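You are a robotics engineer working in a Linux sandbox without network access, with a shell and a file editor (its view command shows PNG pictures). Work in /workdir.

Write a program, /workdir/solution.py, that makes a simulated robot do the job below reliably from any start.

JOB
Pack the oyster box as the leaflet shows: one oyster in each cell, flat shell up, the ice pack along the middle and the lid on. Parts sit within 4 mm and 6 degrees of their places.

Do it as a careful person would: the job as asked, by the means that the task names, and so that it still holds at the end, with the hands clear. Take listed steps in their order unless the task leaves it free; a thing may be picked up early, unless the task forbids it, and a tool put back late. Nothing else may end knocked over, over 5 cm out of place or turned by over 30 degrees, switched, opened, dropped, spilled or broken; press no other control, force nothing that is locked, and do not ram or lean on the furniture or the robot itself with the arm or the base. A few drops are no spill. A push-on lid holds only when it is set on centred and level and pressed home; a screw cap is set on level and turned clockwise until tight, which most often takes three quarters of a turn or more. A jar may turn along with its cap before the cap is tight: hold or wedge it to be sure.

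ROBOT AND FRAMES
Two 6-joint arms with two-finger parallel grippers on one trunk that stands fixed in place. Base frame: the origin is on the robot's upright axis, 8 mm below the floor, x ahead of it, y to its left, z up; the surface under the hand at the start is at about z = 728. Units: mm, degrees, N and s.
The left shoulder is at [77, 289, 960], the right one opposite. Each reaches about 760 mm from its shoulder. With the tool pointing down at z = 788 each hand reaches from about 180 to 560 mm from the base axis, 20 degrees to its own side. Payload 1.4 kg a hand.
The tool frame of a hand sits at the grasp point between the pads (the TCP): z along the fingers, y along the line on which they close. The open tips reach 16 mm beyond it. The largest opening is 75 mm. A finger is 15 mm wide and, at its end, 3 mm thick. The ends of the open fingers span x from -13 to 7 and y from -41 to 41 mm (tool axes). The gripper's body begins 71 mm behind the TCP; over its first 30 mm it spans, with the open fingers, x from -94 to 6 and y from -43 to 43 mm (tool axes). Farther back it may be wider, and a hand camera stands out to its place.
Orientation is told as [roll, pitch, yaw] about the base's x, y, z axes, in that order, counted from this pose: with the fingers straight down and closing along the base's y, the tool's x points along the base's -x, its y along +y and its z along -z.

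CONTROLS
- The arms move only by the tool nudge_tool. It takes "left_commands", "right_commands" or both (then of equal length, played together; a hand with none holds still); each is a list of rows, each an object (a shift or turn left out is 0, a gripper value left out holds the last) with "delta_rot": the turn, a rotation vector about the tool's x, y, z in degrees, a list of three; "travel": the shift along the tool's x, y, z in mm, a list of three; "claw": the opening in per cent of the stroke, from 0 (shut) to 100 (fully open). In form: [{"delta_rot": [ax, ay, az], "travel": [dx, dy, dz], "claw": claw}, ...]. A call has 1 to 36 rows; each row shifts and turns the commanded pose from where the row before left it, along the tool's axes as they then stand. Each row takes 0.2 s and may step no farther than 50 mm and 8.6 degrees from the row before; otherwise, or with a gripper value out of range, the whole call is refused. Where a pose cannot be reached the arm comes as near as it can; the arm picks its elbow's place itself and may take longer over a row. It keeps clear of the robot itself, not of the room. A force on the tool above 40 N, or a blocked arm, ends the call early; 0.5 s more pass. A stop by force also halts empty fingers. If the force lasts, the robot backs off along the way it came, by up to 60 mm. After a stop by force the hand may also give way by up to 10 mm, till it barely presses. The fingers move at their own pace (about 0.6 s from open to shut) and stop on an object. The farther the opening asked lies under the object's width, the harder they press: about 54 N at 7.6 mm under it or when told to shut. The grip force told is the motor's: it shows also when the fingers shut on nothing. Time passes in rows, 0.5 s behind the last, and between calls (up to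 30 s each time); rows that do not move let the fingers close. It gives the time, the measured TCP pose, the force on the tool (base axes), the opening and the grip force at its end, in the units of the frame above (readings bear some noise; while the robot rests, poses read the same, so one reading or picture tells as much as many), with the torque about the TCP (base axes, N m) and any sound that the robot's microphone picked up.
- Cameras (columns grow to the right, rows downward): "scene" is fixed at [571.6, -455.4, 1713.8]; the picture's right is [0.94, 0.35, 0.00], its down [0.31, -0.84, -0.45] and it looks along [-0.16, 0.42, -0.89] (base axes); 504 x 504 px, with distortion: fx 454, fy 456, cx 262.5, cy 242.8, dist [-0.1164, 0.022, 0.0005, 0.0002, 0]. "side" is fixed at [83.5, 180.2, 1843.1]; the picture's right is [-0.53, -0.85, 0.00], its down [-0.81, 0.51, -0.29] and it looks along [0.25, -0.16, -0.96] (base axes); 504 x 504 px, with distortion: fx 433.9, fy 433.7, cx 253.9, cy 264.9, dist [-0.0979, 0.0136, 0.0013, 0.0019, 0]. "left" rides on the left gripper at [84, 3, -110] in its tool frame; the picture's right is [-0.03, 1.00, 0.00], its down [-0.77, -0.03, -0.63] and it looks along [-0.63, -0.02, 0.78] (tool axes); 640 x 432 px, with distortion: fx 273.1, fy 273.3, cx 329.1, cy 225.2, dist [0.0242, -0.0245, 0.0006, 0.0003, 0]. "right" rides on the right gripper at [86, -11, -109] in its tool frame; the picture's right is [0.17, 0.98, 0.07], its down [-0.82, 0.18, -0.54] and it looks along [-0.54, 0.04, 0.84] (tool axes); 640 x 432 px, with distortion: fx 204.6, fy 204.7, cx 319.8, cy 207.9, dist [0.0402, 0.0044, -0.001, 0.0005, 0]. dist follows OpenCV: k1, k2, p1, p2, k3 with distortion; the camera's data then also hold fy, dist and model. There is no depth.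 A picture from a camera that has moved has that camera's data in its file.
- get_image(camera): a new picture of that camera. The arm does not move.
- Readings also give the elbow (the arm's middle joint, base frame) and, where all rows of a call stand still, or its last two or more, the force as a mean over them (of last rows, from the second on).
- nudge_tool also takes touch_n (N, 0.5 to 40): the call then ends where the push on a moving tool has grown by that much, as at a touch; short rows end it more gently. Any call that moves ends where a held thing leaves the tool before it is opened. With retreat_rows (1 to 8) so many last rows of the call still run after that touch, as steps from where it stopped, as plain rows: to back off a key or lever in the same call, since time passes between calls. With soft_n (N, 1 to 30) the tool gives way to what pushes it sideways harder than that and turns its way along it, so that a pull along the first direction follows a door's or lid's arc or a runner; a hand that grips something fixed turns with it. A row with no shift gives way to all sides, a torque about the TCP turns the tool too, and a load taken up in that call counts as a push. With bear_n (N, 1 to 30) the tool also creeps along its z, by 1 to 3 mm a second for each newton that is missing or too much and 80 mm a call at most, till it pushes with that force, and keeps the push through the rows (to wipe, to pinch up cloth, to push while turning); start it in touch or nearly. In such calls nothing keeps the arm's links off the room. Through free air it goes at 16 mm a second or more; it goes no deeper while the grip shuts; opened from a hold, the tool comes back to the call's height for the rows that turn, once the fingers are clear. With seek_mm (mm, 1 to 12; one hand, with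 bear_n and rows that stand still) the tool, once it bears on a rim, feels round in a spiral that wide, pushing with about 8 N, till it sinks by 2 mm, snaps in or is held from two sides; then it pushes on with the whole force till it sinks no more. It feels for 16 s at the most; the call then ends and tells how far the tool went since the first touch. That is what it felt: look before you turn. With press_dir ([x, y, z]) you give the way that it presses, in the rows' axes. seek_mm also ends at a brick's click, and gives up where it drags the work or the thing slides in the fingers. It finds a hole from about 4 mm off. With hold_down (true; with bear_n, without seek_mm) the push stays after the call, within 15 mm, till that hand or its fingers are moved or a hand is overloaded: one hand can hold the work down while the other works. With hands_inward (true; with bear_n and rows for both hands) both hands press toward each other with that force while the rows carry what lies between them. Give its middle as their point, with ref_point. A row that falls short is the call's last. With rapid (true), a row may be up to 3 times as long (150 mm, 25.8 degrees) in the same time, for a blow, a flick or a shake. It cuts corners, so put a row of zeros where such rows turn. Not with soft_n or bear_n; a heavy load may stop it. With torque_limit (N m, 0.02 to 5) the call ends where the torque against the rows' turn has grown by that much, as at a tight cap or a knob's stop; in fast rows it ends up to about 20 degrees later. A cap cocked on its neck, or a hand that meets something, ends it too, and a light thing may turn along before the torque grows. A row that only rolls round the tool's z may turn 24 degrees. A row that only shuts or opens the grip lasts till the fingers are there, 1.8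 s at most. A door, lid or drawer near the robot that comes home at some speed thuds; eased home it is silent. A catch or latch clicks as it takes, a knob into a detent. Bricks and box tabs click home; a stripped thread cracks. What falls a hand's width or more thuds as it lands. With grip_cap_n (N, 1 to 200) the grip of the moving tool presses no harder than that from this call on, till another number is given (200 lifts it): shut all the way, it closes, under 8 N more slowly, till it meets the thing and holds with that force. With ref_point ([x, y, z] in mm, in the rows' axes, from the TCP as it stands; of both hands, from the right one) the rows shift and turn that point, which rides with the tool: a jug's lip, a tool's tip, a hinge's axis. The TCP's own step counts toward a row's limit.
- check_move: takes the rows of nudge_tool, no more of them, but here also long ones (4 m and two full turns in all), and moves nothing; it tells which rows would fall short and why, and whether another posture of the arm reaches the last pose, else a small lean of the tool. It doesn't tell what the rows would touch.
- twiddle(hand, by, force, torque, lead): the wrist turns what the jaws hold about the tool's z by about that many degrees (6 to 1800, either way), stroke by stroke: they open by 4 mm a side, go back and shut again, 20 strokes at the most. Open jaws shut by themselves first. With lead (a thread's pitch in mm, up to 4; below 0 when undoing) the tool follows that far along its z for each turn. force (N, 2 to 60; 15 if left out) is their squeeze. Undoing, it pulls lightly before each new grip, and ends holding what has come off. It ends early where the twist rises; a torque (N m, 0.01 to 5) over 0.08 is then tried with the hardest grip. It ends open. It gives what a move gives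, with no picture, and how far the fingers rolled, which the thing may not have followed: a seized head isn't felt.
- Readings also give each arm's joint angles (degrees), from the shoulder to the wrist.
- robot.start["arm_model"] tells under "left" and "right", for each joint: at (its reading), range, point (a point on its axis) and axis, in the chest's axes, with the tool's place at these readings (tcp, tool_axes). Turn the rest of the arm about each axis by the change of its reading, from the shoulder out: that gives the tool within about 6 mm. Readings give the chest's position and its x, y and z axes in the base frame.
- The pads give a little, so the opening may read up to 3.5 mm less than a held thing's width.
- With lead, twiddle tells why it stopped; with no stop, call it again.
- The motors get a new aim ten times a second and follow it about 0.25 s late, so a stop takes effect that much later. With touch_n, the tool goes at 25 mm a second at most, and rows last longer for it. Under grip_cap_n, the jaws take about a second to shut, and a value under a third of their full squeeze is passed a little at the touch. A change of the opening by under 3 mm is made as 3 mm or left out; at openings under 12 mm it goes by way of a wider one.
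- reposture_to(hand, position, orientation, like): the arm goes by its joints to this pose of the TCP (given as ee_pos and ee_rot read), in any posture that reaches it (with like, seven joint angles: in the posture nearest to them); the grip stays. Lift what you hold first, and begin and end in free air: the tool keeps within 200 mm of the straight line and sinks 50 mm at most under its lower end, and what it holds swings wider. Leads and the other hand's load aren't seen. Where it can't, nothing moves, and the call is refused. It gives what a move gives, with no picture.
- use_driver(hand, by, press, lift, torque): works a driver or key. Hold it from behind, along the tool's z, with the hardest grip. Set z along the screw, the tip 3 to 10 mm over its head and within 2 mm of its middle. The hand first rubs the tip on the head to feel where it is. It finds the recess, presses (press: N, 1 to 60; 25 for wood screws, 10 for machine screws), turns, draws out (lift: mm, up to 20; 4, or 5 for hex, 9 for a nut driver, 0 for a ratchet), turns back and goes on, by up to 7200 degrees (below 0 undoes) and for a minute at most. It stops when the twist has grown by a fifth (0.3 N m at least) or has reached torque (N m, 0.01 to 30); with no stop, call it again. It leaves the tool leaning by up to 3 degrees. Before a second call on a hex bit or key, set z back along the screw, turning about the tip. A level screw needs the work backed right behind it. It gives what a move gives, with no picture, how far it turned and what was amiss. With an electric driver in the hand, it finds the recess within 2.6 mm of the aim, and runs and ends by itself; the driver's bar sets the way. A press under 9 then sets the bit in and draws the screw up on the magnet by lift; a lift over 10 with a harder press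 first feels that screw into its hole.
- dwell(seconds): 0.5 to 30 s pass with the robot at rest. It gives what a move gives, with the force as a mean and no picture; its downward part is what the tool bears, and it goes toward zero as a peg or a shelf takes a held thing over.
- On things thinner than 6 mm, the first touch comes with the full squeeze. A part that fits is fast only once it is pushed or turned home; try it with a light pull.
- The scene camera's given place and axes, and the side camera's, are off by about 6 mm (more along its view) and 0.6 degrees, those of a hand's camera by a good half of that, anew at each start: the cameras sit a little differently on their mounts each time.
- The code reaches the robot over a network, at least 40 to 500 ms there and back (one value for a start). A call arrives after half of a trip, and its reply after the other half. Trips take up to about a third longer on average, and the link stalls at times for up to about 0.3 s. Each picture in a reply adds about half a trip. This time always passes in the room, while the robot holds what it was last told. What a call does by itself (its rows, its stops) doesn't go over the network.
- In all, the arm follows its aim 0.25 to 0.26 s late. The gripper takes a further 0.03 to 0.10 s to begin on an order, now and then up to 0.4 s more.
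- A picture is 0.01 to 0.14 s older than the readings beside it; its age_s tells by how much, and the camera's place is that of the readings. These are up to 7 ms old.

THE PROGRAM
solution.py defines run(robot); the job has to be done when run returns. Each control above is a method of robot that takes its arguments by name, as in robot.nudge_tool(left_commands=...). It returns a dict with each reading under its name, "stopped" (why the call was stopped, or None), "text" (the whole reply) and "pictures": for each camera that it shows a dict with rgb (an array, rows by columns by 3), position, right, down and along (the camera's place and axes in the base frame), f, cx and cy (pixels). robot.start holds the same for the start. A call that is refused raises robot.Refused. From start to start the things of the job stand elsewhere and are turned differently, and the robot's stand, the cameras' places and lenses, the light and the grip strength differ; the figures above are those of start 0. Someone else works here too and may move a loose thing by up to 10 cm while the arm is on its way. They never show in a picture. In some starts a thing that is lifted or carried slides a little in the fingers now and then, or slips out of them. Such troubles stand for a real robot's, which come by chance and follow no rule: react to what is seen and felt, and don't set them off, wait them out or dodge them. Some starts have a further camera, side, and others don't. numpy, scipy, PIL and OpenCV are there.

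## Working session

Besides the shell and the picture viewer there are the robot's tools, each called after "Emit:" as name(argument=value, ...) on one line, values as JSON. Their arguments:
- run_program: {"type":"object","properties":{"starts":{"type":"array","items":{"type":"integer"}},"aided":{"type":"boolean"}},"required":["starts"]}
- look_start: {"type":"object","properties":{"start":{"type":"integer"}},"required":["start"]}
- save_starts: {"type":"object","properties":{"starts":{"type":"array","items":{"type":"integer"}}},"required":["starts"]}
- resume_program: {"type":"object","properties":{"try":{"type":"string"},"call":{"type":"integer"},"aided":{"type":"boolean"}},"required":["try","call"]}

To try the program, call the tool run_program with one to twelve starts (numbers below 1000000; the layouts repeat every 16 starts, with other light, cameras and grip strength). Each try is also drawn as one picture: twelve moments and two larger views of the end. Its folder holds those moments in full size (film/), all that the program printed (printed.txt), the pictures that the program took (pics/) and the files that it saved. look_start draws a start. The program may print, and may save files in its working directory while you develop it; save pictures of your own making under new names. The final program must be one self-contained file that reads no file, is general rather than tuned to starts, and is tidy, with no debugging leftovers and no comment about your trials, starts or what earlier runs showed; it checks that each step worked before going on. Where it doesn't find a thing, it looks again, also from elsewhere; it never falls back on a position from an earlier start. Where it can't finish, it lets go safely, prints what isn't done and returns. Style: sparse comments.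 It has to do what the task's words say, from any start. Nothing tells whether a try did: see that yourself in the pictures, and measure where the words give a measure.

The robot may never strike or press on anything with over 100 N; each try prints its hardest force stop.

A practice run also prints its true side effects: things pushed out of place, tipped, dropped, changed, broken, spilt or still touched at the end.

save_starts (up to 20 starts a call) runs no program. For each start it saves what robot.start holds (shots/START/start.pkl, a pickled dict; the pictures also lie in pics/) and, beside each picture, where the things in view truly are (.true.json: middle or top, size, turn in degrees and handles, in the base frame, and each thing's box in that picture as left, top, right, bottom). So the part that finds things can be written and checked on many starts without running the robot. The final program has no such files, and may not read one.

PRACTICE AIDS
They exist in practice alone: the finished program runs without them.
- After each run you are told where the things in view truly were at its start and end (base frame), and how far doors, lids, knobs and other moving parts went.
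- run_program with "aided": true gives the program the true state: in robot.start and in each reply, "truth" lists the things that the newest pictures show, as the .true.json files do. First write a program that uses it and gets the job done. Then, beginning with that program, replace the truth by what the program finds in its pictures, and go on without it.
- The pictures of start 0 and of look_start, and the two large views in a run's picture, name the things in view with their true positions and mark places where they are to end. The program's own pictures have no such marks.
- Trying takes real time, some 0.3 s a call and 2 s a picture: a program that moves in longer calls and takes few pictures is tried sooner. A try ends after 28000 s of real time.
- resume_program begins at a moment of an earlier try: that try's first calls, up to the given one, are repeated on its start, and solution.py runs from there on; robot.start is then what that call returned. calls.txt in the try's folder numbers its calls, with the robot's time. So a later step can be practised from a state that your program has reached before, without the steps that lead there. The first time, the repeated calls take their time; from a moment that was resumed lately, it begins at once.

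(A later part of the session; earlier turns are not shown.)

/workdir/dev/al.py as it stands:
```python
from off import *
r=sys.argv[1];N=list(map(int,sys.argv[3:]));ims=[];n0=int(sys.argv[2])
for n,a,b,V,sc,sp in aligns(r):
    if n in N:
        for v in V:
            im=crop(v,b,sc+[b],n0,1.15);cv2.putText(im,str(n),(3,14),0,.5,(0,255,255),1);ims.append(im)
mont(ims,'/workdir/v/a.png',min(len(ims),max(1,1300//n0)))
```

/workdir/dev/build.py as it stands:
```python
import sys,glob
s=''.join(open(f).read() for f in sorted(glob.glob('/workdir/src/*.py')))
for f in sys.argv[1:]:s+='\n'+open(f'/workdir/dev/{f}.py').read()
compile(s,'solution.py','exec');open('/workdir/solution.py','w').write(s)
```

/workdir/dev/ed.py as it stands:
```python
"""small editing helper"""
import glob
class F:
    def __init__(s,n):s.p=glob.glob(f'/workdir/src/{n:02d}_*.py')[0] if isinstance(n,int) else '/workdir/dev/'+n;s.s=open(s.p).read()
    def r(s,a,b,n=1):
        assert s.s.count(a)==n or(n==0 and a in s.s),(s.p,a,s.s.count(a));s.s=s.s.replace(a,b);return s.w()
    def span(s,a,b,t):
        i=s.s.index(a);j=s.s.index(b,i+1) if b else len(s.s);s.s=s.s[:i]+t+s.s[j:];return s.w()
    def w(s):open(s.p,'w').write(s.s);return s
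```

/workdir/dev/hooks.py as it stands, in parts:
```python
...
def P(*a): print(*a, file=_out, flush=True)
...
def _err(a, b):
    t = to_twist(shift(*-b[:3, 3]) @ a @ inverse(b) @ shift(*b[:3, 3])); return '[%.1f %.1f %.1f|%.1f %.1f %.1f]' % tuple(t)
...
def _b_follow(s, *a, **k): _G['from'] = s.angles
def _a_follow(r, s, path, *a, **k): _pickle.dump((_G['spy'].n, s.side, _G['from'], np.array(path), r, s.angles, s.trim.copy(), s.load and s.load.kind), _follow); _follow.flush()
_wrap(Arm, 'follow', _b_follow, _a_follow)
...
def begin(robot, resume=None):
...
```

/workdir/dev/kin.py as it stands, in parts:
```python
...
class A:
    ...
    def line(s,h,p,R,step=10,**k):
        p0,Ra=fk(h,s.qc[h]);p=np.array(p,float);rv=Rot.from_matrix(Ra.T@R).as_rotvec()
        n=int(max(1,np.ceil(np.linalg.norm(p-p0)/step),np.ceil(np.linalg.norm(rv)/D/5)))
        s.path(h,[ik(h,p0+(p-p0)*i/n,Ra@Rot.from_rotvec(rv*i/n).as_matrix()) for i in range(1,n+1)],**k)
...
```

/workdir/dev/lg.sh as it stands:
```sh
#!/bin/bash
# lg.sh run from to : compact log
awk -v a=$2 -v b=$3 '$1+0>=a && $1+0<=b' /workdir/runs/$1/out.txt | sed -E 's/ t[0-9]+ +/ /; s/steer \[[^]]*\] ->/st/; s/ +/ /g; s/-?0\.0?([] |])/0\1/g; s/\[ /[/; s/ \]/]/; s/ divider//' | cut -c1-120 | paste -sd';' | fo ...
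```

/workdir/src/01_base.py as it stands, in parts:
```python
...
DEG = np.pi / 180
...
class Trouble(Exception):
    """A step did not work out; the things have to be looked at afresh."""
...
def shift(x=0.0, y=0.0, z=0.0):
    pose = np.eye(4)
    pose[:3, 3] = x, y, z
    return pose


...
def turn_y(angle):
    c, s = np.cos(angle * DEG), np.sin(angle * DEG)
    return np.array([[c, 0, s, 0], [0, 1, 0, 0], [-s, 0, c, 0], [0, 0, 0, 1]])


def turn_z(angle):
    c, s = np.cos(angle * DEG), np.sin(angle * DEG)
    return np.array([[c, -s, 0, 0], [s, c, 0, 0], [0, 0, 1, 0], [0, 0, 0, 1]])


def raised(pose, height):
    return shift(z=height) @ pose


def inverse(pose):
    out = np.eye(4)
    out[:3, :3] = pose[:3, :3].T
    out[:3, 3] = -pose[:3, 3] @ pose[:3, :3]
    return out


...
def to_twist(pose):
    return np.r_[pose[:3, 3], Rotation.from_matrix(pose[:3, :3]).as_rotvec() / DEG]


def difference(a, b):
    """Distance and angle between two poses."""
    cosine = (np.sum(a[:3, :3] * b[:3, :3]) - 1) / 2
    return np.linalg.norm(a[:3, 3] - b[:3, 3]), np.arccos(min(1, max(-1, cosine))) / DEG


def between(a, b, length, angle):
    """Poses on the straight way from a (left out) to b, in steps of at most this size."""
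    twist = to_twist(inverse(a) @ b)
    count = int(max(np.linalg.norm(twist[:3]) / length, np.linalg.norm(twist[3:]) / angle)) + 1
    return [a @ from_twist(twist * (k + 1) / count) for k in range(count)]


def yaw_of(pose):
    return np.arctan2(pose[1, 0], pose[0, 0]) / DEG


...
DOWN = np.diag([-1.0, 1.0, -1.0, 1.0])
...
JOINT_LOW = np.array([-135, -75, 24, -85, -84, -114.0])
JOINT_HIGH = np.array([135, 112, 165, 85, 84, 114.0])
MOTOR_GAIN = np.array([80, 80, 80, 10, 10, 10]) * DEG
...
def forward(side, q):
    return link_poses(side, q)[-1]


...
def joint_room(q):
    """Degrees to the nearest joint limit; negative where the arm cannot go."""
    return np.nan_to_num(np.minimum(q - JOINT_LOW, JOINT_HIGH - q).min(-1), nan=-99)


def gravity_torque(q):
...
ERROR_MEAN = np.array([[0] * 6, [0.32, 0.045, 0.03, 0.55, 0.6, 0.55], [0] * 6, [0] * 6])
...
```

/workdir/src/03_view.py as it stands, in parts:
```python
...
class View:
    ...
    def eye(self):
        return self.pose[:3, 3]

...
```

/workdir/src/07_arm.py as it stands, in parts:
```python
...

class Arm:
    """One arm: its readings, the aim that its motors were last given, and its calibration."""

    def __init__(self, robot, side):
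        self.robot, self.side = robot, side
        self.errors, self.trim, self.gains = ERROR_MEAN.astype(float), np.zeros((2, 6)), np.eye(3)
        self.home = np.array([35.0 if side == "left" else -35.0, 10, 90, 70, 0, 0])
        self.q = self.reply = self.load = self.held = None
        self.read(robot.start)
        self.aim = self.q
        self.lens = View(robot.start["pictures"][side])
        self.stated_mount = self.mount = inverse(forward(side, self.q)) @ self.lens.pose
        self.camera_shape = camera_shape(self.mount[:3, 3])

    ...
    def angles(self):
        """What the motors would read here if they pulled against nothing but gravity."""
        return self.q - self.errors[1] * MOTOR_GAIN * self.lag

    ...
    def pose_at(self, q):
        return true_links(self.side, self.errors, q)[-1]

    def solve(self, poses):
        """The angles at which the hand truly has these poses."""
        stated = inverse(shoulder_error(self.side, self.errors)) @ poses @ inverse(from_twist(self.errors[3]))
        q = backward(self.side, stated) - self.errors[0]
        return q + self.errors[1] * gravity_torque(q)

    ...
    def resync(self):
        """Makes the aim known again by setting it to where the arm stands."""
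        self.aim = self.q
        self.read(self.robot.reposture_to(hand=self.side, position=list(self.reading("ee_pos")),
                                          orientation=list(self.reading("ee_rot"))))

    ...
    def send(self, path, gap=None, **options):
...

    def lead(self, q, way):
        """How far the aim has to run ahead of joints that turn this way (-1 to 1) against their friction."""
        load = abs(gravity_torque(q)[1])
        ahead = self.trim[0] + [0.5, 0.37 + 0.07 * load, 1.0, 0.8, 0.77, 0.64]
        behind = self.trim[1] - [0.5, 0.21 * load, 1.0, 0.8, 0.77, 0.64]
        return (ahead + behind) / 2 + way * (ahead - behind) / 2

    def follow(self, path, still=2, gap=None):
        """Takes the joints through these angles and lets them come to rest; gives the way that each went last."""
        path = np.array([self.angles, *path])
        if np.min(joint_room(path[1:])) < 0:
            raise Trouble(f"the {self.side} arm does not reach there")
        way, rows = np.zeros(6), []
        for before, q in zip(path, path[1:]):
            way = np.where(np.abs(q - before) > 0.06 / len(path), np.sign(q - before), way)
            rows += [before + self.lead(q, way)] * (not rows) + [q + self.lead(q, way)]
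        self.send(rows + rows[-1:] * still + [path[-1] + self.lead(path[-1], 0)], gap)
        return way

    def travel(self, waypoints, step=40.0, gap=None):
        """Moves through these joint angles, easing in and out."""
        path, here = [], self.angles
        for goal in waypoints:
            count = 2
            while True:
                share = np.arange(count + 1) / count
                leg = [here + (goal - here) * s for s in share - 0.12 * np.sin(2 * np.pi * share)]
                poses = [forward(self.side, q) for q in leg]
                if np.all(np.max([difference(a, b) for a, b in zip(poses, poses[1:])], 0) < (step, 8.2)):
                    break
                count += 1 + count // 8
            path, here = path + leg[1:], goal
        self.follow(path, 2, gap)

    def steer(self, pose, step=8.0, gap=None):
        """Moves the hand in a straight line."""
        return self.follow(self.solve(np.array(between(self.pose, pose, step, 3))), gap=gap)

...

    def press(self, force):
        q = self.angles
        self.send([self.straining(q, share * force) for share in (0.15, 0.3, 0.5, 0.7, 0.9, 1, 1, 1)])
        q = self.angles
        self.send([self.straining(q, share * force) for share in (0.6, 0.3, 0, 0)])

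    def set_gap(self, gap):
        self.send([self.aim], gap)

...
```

View /workdir/v/a.png

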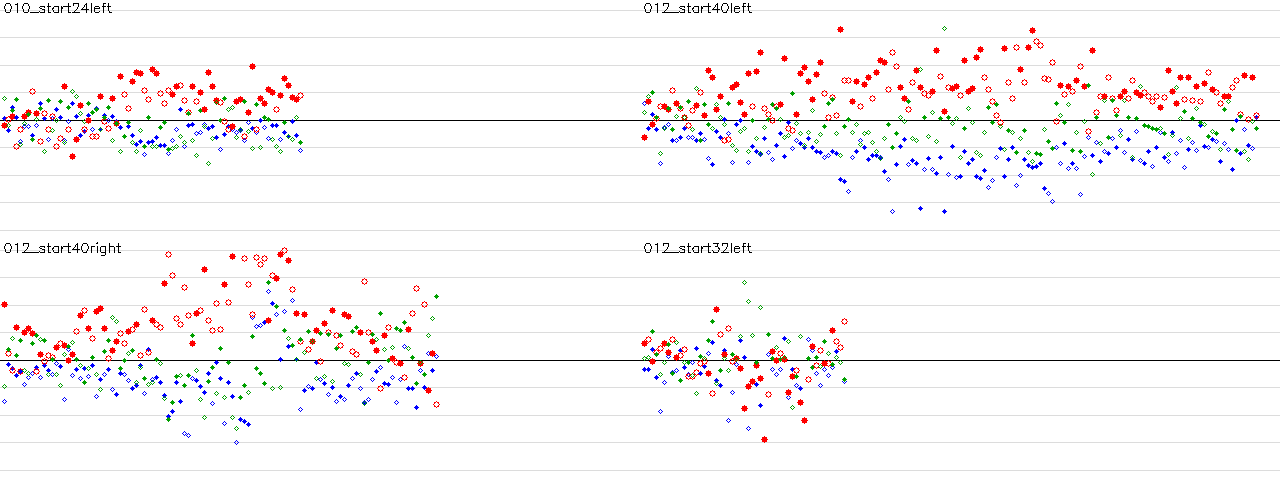

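```bash
cd /workdir/dev && cat > x_3.py <<'E'
def run(robot):
    import re
    job=begin(robot);a=job.arms[1];D=[]
    for x in job.arms:x.resync()
    l=job.arms[0];l.send(list(np.linspace(l.q,l.home,15)))
    def probe(t):
        a.send(list(np.linspace(a.aim,a.home,12)));o=[]
        for v in ([-900,0,0],[0,900,0],[0,0,-900]):
            r=a.robot.check_move(right_commands=[{'travel':v}]);o.append(re.findall(r'short by ([\d.]+ mm and [\d.]+)',r['text']) or r['text'][:200])
        P(t,o)
    probe('first');probe('again')
    A=shift(370,56,870)@turn_z(100)@DOWN
    for k in range(3):a.travel([a.solve(A)]);a.travel([a.home])
    probe('after travels')
    a.travel([a.solve(A)])
    def dither(q):
        a.send([q+s*m*np.array([.5,1.8,1,.8,.8,.7]) for m in (2,1.6,1.3,1.1,.95,.8,.6,.4) for s in (1,1,-1,-1)]+[q]);P('dither',a.q-q)
    dither(a.solve(A))
    for k in range(6):
        for h in (20,0):
            X=raised(A,h);a.steer(X,5);P(h,a.angles-a.solve(X))
    dither(a.solve(A))
    probe('after steers')
    for k in range(6):a.set_gap(30+20*(k%2))
    probe('after gaps')
    a.travel([a.solve(A)]);q=a.q;a.resync();P('resync moved',a.q-q);dither(a.solve(A))
    probe('after resync')
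E
python3 build.py hooks x_3
```

```text
(no output)
```

Emit:
run_program(starts=[40], aided=true)

```text
start 40: the program crashed; ended at 74 s after 24 calls; force stops 0; side effects: none; picture: runs/013_start40/film.png
truly, at the start (base frame, mm): oyster box middle [367.0, 100.0, 744.0], turned 11.0 degrees; long divider middle [460.0, 364.0, 738.0], turned -83.0 degrees; short divider middle [492.0, 383.0, 738.0], turned 96.0 degrees; short divider middle [525.0, 387.0, 738.0], turned 96.0 degrees; cupped oyster middle [443.0, -87.0, 734.0], turned -125.0 degrees; cupped oyster middle [427.0, -189.0, 734.0], turned -68.0 degrees; cupped oyster middle [469.0, -256.0, 734.0], turned -50.0 degrees; cupped oyster middle [324.0, -105.0, 734.0], turned -51.0 degrees; cupped oyster middle [322.0, -185.0, 734.0], turned 103.0 degrees; cupped oyster middle [321.0, -298.0, 734.0], turned 84.0 degrees; ice pack middle [556.0, -108.0, 720.0], turned -78.0 degrees; box lid middle [286.0, 390.0, 725.0], turned -83.0 degrees; ice pan middle [387.0, -194.0, 721.0], turned -82.0 degrees; divider block middle [492.0, 383.0, 721.0], turned -84.0 degrees; leaflet middle [713.0, 129.0, 836.0], turned -90.0 degrees
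truly, at the end (base frame, mm): oyster box middle [367.0, 100.0, 744.0], turned 11.0 degrees; long divider middle [460.0, 364.0, 738.0], turned -83.0 degrees; short divider middle [492.0, 383.0, 738.0], turned 96.0 degrees; short divider middle [525.0, 387.0, 738.0], turned 96.0 degrees; cupped oyster middle [443.0, -87.0, 734.0], turned -125.0 degrees; cupped oyster middle [427.0, -189.0, 734.0], turned -68.0 degrees; cupped oyster middle [469.0, -256.0, 734.0], turned -50.0 degrees; cupped oyster middle [324.0, -105.0, 734.0], turned -51.0 degrees; cupped oyster middle [322.0, -185.0, 734.0], turned 103.0 degrees; cupped oyster middle [321.0, -298.0, 734.0], turned 84.0 degrees; ice pack middle [556.0, -108.0, 720.0], turned -78.0 degrees; box lid middle [286.0, 390.0, 725.0], turned -83.0 degrees; ice pan middle [387.0, -194.0, 721.0], turned -82.0 degrees; divider block middle [492.0, 383.0, 721.0], turned -84.0 degrees; leaflet middle [713.0, 129.0, 836.0], turned -90.0 degrees
Traceback (most recent call last):
  File "solution.py", line 1771, in run
    X=raised(A,h);a.steer(X,5);P(h,a.angles-a.solve(X))
                  ~~~~~~~^^^^^
  File "solution.py", line 1694, in g
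    try: r = f(*a, **k)
             ~^^^^^^^^^
  File "solution.py", line 1043, in steer
    return self.follow(self.solve(np.array(between(self.pose, pose, step, 3))), gap=gap)
           ~~~~~~~~~~~^^^^^^^^^^^^^^^^^^^^^^^^^^^^^^^^^^^^^^^^^^^^^^^^^^^^^^^^^^^^^^^^^^
  File "solution.py", line 1694, in g
    try: r = f(*a, **k)
             ~^^^^^^^^^
  File "solution.py", line 1018, in follow
    raise Trouble(f"the {self.side} arm does not reach there")
sol_dev.Trouble: the right arm does not reach there
```

```bash
cd /workdir && grep -v "steer \[\| gap " runs/013_start40/out.txt | cut -c1-420
```

```text
first [['793.0 mm and 0.0'], ['591.0 mm and 0.0'], ['824.0 mm and 0.0']]
again [['793.0 mm and 0.0'], ['591.0 mm and 0.0'], ['824.0 mm and 0.0']]
after travels [['793.0 mm and 0.0'], ['591.0 mm and 0.0'], ['825.0 mm and 0.0']]
dither [-0.06 -1.06  1.77 -0.81  0.03  0.05]
```

```bash
cd /workdir/dev && cat > x_3.py <<'E'
def run(robot):
  try:
    import re
    job=begin(robot);a=job.arms[1];D=[]
    for x in job.arms:x.resync()
    l=job.arms[0];l.send(list(np.linspace(l.q,l.home,15)))
    def probe(t):
        a.send(list(np.linspace(a.aim,a.home,12)));o=[]
        for v in ([-900,0,0],[0,900,0],[0,0,-900]):
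            r=a.robot.check_move(right_commands=[{'travel':v}]);o+=re.findall(r'short by ([\d.]+)',r['text'])
        P(t,o)
    def dither(q):
        a.travel([q]);a.send([q+s*m*np.array([.5,1.8,1,.8,.8,.7]) for m in (2,1.6,1.3,1.1,.95,.8,.6,.4) for s in (1,1,-1,-1)]+[q]);P(' dither',a.q-q,_err(forward('right',a.q),forward('right',q)))
    Q=np.array([[20,30,90,57,0,100.],[45,42,65,70,0,-100.],[-30,30,90,57,0,0]])
    def full(t):
        probe(t)
        for q in Q[:2]:dither(q)
    full('first')
    for k in range(5):
        for q in Q:a.travel([q])
    full('after travels')
    a.travel([Q[0]]);A=a.pose_at(Q[0])
    for k in range(8):
        for h in (20,0):
            X=raised(A,h);a.steer(X,5)
            if k<3:P(h,a.angles-a.solve(X))
    full('after steers')
    for k in range(6):a.set_gap(30+20*(k%2))
    for k in range(6):l.send([l.home+3*(k%2)])
    probe('after gaps')
    a.travel([Q[0]]);q=a.q;a.resync();P('resync moved',a.q-q)
    full('after resync')
  except Exception:P(_tb.format_exc())
E
python3 build.py hooks x_3
```

```text
(no output)
```

Emit:
run_program(starts=[40], aided=true)

```text
start 40: the program ran to its end; ended at 372 s after 113 calls; force stops 0; side effects: none; picture: runs/014_start40/film.png
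truly, at the start (base frame, mm): oyster box middle [367.0, 100.0, 744.0], turned 11.0 degrees; long divider middle [460.0, 364.0, 738.0], turned -83.0 degrees; short divider middle [492.0, 383.0, 738.0], turned 96.0 degrees; short divider middle [525.0, 387.0, 738.0], turned 96.0 degrees; cupped oyster middle [443.0, -87.0, 734.0], turned -125.0 degrees; cupped oyster middle [427.0, -189.0, 734.0], turned -68.0 degrees; cupped oyster middle [469.0, -256.0, 734.0], turned -50.0 degrees; cupped oyster middle [324.0, -105.0, 734.0], turned -51.0 degrees; cupped oyster middle [322.0, -185.0, 734.0], turned 103.0 degrees; cupped oyster middle [321.0, -298.0, 734.0], turned 84.0 degrees; ice pack middle [556.0, -108.0, 720.0], turned -78.0 degrees; box lid middle [286.0, 390.0, 725.0], turned -83.0 degrees; ice pan middle [387.0, -194.0, 721.0], turned -82.0 degrees; divider block middle [492.0, 383.0, 721.0], turned -84.0 degrees; leaflet middle [713.0, 129.0, 836.0], turned -90.0 degrees
truly, at the end (base frame, mm): oyster box middle [367.0, 100.0, 744.0], turned 11.0 degrees; long divider middle [460.0, 364.0, 738.0], turned -83.0 degrees; short divider middle [492.0, 383.0, 738.0], turned 96.0 degrees; short divider middle [525.0, 387.0, 738.0], turned 96.0 degrees; cupped oyster middle [443.0, -87.0, 734.0], turned -125.0 degrees; cupped oyster middle [427.0, -189.0, 734.0], turned -68.0 degrees; cupped oyster middle [469.0, -256.0, 734.0], turned -50.0 degrees; cupped oyster middle [324.0, -105.0, 734.0], turned -51.0 degrees; cupped oyster middle [322.0, -185.0, 734.0], turned 103.0 degrees; cupped oyster middle [321.0, -298.0, 734.0], turned 84.0 degrees; ice pack middle [556.0, -108.0, 720.0], turned -78.0 degrees; box lid middle [286.0, 390.0, 725.0], turned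 -83.0 degrees; ice pan middle [387.0, -194.0, 721.0], turned -82.0 degrees; divider block middle [492.0, 383.0, 721.0], turned -84.0 degrees; leaflet middle [713.0, 129.0, 836.0], turned -90.0 degrees
```

```bash
cd /workdir && grep -v "steer \[\| gap " runs/014_start40/out.txt | cut -c1-420
```

```text
first ['793.0', '591.0', '824.0']
 dither [ 0.14  0.49 -0.17  0.43 -0.12 -0.13] [-1.7 0.1 -2.6|-0.4 0.7 0.0]
 dither [ 0.02  0.12  0.25 -0.09 -0.17 -0.02] [-0.4 -0.9 -2.3|-0.3 0.1 -0.0]
after travels ['793.0', '591.0', '824.0']
 dither [ 0.05  0.22 -0.38  0.18 -0.19 -0.03] [1.0 0.2 0.3|-0.2 -0.0 0.0]
 dither [ 0.02  0.38 -0.14  0.06 -0.27 -0.02] [0.4 -0.5 -2.6|-0.4 0.0 -0.0]
20 [ 0.11 -0.48  0.03  0.16 -0.26 -0.05]
0 [ 0.15 -0.29  0.29 -0.16 -0.06  0.02]
20 [ 0.07 -0.66  0.06  0.47 -0.05  0.07]
0 [ 0.26 -0.39  0.17  0.18 -0.09 -0.29]
20 [ 0.24 -0.5   0.39  0.1   0.14 -0.06]
0 [ 0.18 -0.25  0.27 -0.22 -0.28  0.01]
after steers ['792.0', '591.0', '824.0']
 dither [ 0.3   0.07  0.48  0.26 -0.34 -0.38] [-4.0 -0.3 -2.5|-0.6 0.7 -0.1]
 dither [ 0.22 -0.15  0.28 -0.12 -0.34 -0.22] [-1.0 0.1 -0.4|-0.2 -0.2 -0.0]
after gaps ['793.0', '591.0', '825.0']
resync moved [-0.08  0.    0.06 -0.08 -0.09  0.09]
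after resync ['792.0', '591.0', '822.0']
 dither [ 0.01 -0.26  0.2   0.21 -0.01  0.  ] [-1.5 -0.5 0.8|-0.1 0.1 0.0]
 dither [ 0.05  0.3   0.66 -0.18 -0.09 -0.15] [-1.8 -1.7 -5.5|-0.6 0.5 -0.1]
```

```bash
cd /workdir/dev && python3 - <<'E'
from ed import F
f=F(7)
f.r('''        self.errors, self.trim, self.gains = ERROR_MEAN.astype(float), np.zeros((2, 6)), np.eye(3)
''','''        self.errors, self.friction, self.gains = ERROR_MEAN.astype(float), FRICTION, np.eye(3)
''')
f.r('''class Arm:
''','''FRICTION = np.array([0.5, 0.15, 0.9, 0.75, 0.72, 0.62])
LEAST_TURN = np.array([0.35, 0.22, 0.55, 0, 0, 0])


class Arm:
''')
f.span('    def lead(self','    def travel(','''    def lead(self, q, way):
        """How far the aim has to run ahead of joints that turn this way (-1 to 1) against their friction."""
        load = np.abs(gravity_torque(q)) * (0, 1, 0, 0, 0, 0)
        return way * (self.friction + 0.14 * load) - 0.03 * load

    def follow(self, path, gap=None, touching=False):
        """Takes the joints through these angles. In free air, the miss tells their friction and the aim's drift."""
        path = np.array([self.angles, *path])
        if np.min(joint_room(path[1:])) < min(0, joint_room(path[0])):
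            raise Trouble(f"the {self.side} arm does not reach there")
        way, rows = np.zeros(6), []
        for before, q in zip(path, path[1:]):
            way = np.where(np.abs(q - before) > 0.08 / len(path), np.sign(q - before), way)
            rows += [before + self.lead(q, way)] * (not rows) + [q + self.lead(q, way)]
        rows += rows[-1:] * 2 + [path[-1] + self.lead(path[-1], 0)]
        self.send(np.clip(rows, JOINT_LOW - 2, JOINT_HIGH + 2), gap)
        if not touching:
            miss = np.clip(path[-1] - self.angles, -0.6, 0.6) * np.abs(way)
            self.friction = np.clip(self.friction + 0.08 * way * miss, FRICTION - 0.5, FRICTION + 0.5)
            self.aim = self.aim - 0.25 * miss

''')
f.r('self.follow(path, 2, gap)','self.follow(path, gap)')
f.span('    def steer(self','    def press(','''    def levers(self, q):
        """How the hand shifts and turns, in the base's axes, per degree of each joint."""
        pose = self.pose_at(q)
        twists = np.array([to_twist(inverse(pose) @ self.pose_at(q + step)) * 100 for step in 0.01 * np.eye(6)])
        return block_diag(pose[:3, :3], pose[:3, :3]) @ twists.T

    def steer(self, pose, step=8.0, gap=None, touching=False):
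        """Moves the hand in a straight line. The wrist stands in for turns too small for the heavy joints."""
        start, path = self.angles, self.solve(np.array(between(self.pose, pose, step, 3)))
        if np.isnan(path).any():
            raise Trouble(f"the {self.side} arm does not reach there")
        stay = np.abs(path - start).max(0) < LEAST_TURN
        levers = np.diag([1, 1, 0.4, 0.7, 0.7, 3]) @ self.levers(path[-1])
        instead = np.linalg.lstsq(levers[:, 3:], levers @ ((path[-1] - start) * stay), rcond=None)[0]
        path[:, 3:] += np.linspace(0, instead, len(path) + 1)[1:]
        self.follow(np.where(stay, start, path), gap, touching)

    def settle(self, pose, tolerance=1.0, rounds=3, touching=False):
        """Repeats a move until the hand is there; sideways misses count most."""
        for _ in range(rounds):
            miss = (self.pose - pose)[:3, 3] * (1, 1, 0.5)
            yaw = yaw_of(self.pose @ inverse(pose))
            if np.linalg.norm([*miss, 1.5 * yaw]) < tolerance and difference(self.pose, pose)[1] < 1.5:
                break
            self.steer(pose, 6, touching=touching)

    def straining(self, q, force):
        """The aim at which the hand, if it is held at these angles, pushes with this force."""
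        stretch = force @ self.levers(q)[:3] / (1000 * DEG) * (1 / MOTOR_GAIN + self.errors[1])
        return np.clip(q + stretch + self.lead(q, np.clip(stretch, -1, 1)), JOINT_LOW - 2, JOINT_HIGH + 2)

''')
F('hooks.py').r('s.trim.copy()','s.friction.copy()')
open('x_3.py','w').write('''def run(robot):
  try:
    job=begin(robot);rng=np.random.default_rng(0);E={}
    for x in job.arms:x.resync();x.travel([x.home])
    for a in job.arms:
      for k in range(7):
        while True:
            A=shift(rng.uniform(280,560),rng.uniform(-50,300)*(1 if a.side=='left' else -1),840)@turn_y(-rng.uniform(0,12))@turn_z(rng.uniform(-100,100))@DOWN
            if joint_room(a.solve(raised(A,75)))>6:break
        a.travel([a.home]);a.travel([a.solve(raised(A,75))])
        def rec(t,X):E.setdefault(t,[]).append(np.r_[(a.pose-X)[:3,3],to_twist(a.pose@inverse(X))[3:]])
        rec('travel',raised(A,75))
        for t,h in(('9',66),('fix',66),('22',44),('4',40),('fix2',40),('14',26),('26',0),('fix3',0)):
            a.steer(raised(A,h),5);rec(t,raised(A,h))
      a.travel([a.home]);P('FR',a.friction)
    for t,e in E.items():e=np.array(e);P('RMS',t,np.sqrt((e**2).mean(0)),'mean z %.1f max xy %.1f'%(e[:,2].mean(),np.hypot(*e[:,:2].T).max()))
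  except Exception:P(_tb.format_exc())
''')
E
python3 build.py hooks x_3
```

```text
(no output)
```

Emit:
run_program(starts=[40,32], aided=true)

```text
start 40: the program ran to its end; ended at 372 s after 146 calls; force stops 0; side effects: none; picture: runs/015_start40/film.png
truly, at the start (base frame, mm): oyster box middle [367.0, 100.0, 744.0], turned 11.0 degrees; long divider middle [460.0, 364.0, 738.0], turned -83.0 degrees; short divider middle [492.0, 383.0, 738.0], turned 96.0 degrees; short divider middle [525.0, 387.0, 738.0], turned 96.0 degrees; cupped oyster middle [443.0, -87.0, 734.0], turned -125.0 degrees; cupped oyster middle [427.0, -189.0, 734.0], turned -68.0 degrees; cupped oyster middle [469.0, -256.0, 734.0], turned -50.0 degrees; cupped oyster middle [324.0, -105.0, 734.0], turned -51.0 degrees; cupped oyster middle [322.0, -185.0, 734.0], turned 103.0 degrees; cupped oyster middle [321.0, -298.0, 734.0], turned 84.0 degrees; ice pack middle [556.0, -108.0, 720.0], turned -78.0 degrees; box lid middle [286.0, 390.0, 725.0], turned -83.0 degrees; ice pan middle [387.0, -194.0, 721.0], turned -82.0 degrees; divider block middle [492.0, 383.0, 721.0], turned -84.0 degrees; leaflet middle [713.0, 129.0, 836.0], turned -90.0 degrees
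truly, at the end (base frame, mm): oyster box middle [367.0, 100.0, 744.0], turned 11.0 degrees; long divider middle [460.0, 364.0, 738.0], turned -83.0 degrees; short divider middle [492.0, 383.0, 738.0], turned 96.0 degrees; short divider middle [525.0, 387.0, 738.0], turned 96.0 degrees; cupped oyster middle [443.0, -87.0, 734.0], turned -125.0 degrees; cupped oyster middle [427.0, -189.0, 734.0], turned -68.0 degrees; cupped oyster middle [469.0, -256.0, 734.0], turned -50.0 degrees; cupped oyster middle [324.0, -105.0, 734.0], turned -51.0 degrees; cupped oyster middle [322.0, -185.0, 734.0], turned 103.0 degrees; cupped oyster middle [321.0, -298.0, 734.0], turned 84.0 degrees; ice pack middle [556.0, -108.0, 720.0], turned -78.0 degrees; box lid middle [286.0, 390.0, 725.0], turned -83.0 degrees; divider block middle [492.0, 383.0, 721.0], turned -84.0 degrees; ice pan middle [387.0, -194.0, 721.0], turned -82.0 degrees

start 32: the program ran to its end; ended at 391 s after 146 calls; force stops 0; side effects: none; picture: runs/015_start32/film.png
truly, at the start (base frame, mm): oyster box middle [394.0, 88.0, 763.0], turned 166.0 degrees; long divider middle [554.0, 348.0, 757.0], turned -101.0 degrees; short divider middle [590.0, 341.0, 757.0], turned 79.0 degrees; short divider middle [625.0, 334.0, 757.0], turned 79.0 degrees; cupped oyster middle [371.0, -134.0, 752.0], turned 101.0 degrees; cupped oyster middle [352.0, -214.0, 752.0], turned 51.0 degrees; cupped oyster middle [311.0, -285.0, 752.0], turned 19.0 degrees; cupped oyster middle [283.0, -98.0, 752.0], turned 19.0 degrees; cupped oyster middle [249.0, -181.0, 752.0], turned 19.0 degrees; cupped oyster middle [227.0, -263.0, 752.0], turned -131.0 degrees; ice pack middle [560.0,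 -279.0, 737.0], turned 97.0 degrees; box lid middle [406.0, 375.0, 743.0], turned -104.0 degrees; ice pan middle [302.0, -196.0, 738.0], turned -110.0 degrees; divider block middle [590.0, 341.0, 739.0], turned -101.0 degrees
truly, at the end (base frame, mm): oyster box middle [394.0, 88.0, 763.0], turned 166.0 degrees; long divider middle [554.0, 348.0, 757.0], turned -101.0 degrees; short divider middle [590.0, 341.0, 757.0], turned 79.0 degrees; short divider middle [625.0, 334.0, 757.0], turned 79.0 degrees; cupped oyster middle [371.0, -134.0, 752.0], turned 101.0 degrees; cupped oyster middle [352.0, -214.0, 752.0], turned 51.0 degrees; cupped oyster middle [311.0, -285.0, 752.0], turned 19.0 degrees; cupped oyster middle [283.0, -98.0, 752.0], turned 19.0 degrees; cupped oyster middle [249.0, -181.0, 752.0], turned 19.0 degrees; cupped oyster middle [227.0, -263.0, 752.0], turned -131.0 degrees; ice pack middle [560.0, -279.0, 737.0], turned 97.0 degrees; box lid middle [406.0, 375.0, 743.0], turned -104.0 degrees; ice pan middle [302.0, -196.0, 738.0], turned -110.0 degrees; divider block middle [590.0, 341.0, 739.0], turned -101.0 degrees; yellow gift tin middle [187.0, -786.0, 739.0], turned -13.0 degrees
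```

```bash
cd /workdir && grep -hv "steer \[\| gap " runs/015_start*/out.txt | cut -c1-200
```

```text
FR [ 0.46 -0.01  0.86  0.7   0.62  0.43]
FR [0.64 0.08 1.06 0.74 0.81 0.54]
RMS travel [1.36 1.24 1.31 0.23 0.16 0.21] mean z -0.6 max xy 4.4
RMS 9 [0.74 0.72 1.61 0.24 0.26 0.19] mean z 0.9 max xy 1.5
RMS fix [1.26 0.74 1.48 0.27 0.33 0.18] mean z 1.1 max xy 2.8
RMS 22 [0.81 0.84 0.68 0.27 0.22 0.15] mean z 0.1 max xy 1.9
RMS 4 [1.38 0.97 1.87 0.3  0.25 0.16] mean z 1.4 max xy 3.6
RMS fix2 [0.79 0.7  1.49 0.28 0.14 0.11] mean z 1.1 max xy 1.6
RMS 14 [1.07 0.95 1.11 0.21 0.14 0.13] mean z -0.2 max xy 2.4
RMS 26 [0.85 0.56 0.83 0.3  0.17 0.12] mean z -0.4 max xy 2.2
RMS fix3 [0.92 0.53 0.98 0.3  0.2  0.16] mean z -0.0 max xy 2.1
FR [ 0.56 -0.02  0.89  0.73  0.79  0.53]
FR [0.43 0.24 1.02 0.63 0.64 0.52]
RMS travel [1.25 1.13 1.29 0.19 0.21 0.23] mean z -0.4 max xy 3.1
RMS 9 [0.83 0.98 1.21 0.32 0.21 0.16] mean z 0.5 max xy 2.3
RMS fix [0.57 0.56 1.59 0.35 0.21 0.13] mean z -0.2 max xy 1.6
RMS 22 [0.62 0.65 1.04 0.29 0.17 0.12] mean z 0.2 max xy 2.0
RMS 4 [0.7  0.69 1.5  0.26 0.15 0.2 ] mean z 0.7 max xy 1.7
RMS fix2 [0.94 0.69 1.31 0.3  0.26 0.14] mean z 0.7 max xy 2.1
RMS 14 [0.78 0.51 0.92 0.34 0.19 0.13] mean z 0.1 max xy 1.8
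RMS 26 [0.85 0.65 0.69 0.32 0.2  0.11] mean z -0.3 max xy 1.8
RMS fix3 [0.93 0.97 1.24 0.35 0.3  0.11] mean z -0.2 max xy 2.1
```

```bash
cd /workdir/dev && export OMP_NUM_THREADS=1 OPENBLAS_NUM_THREADS=1 && ./lg.sh 012_start40 250 269; python3 al.py 012_start40 250 36 38 40 41 43 45 47 48 52 54
```

```text
250 st [-1.1 0.8 0.5|-0.1 -0.1 -0.1];251 align#43 oyster 0.95 60 [0.2 0.5 0 0 0 -0.4];252 st [-0.4 0 0.4|0 -0.1 0.2];253 st [0.1 -1.2 0.1|-0.1 -0.1 0];254 gap 0 -> 47.2 F 56;255 st [-0.7 0.9 1.4|-0.1 -0.2 -0.2];255 PUT oyster;257 align#44 box 0.99 375 [-0.2 0.7 0 0 0 0.4];257 align#45 oyster 0.93 48 [-1.1 0.2 0.6 0.7 -5.2 -2.5];258 st [-0.9 -0.5 0|-0.4 0.2 -0.1];259 st [-3.0 -0.7 -1.2|-0.2 0.3 -0.2];260 align#46 box 0.98 326 [-0.4 -0.8 0 0 0 -0.2];260 align#47 oyster 0.91 41 [-0.5 -0.3 1.5 0 0.5 2.9];261 st [-4.1 0.3 -2.0|-0.3 0.4 -0.1];262 st [-3.0 1.1 -1.3|0 0.2 0.1];263 st [-2.8 1.7 -1.1|0.1 0.4 -0.4];264 st [-0.1 -0.9 4.0|0.2 -0.3 -0.2];265 gap 54.4 -> 53.6 F 0;266 st [-0.3 -2.7 4.3|-0.2 -0.4 -0.2];267 st [-0.4 1.2 4.2|-0.1 -0.4 0];268 gap 75.0 -> 75.2 F 0;269 align#48 oyster 0.94 49 [0.7 -0.7 1. 0 -1.6 0];269 PUT done;269 MISFIT 0.50 oyster [1.5 -0.8 1. 0 -1.6 -0.2];269 checkpoint;269 GRIP right oyster [427. -189. 724.] x-8 p-5 r0 to [370 56. 719.]
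```

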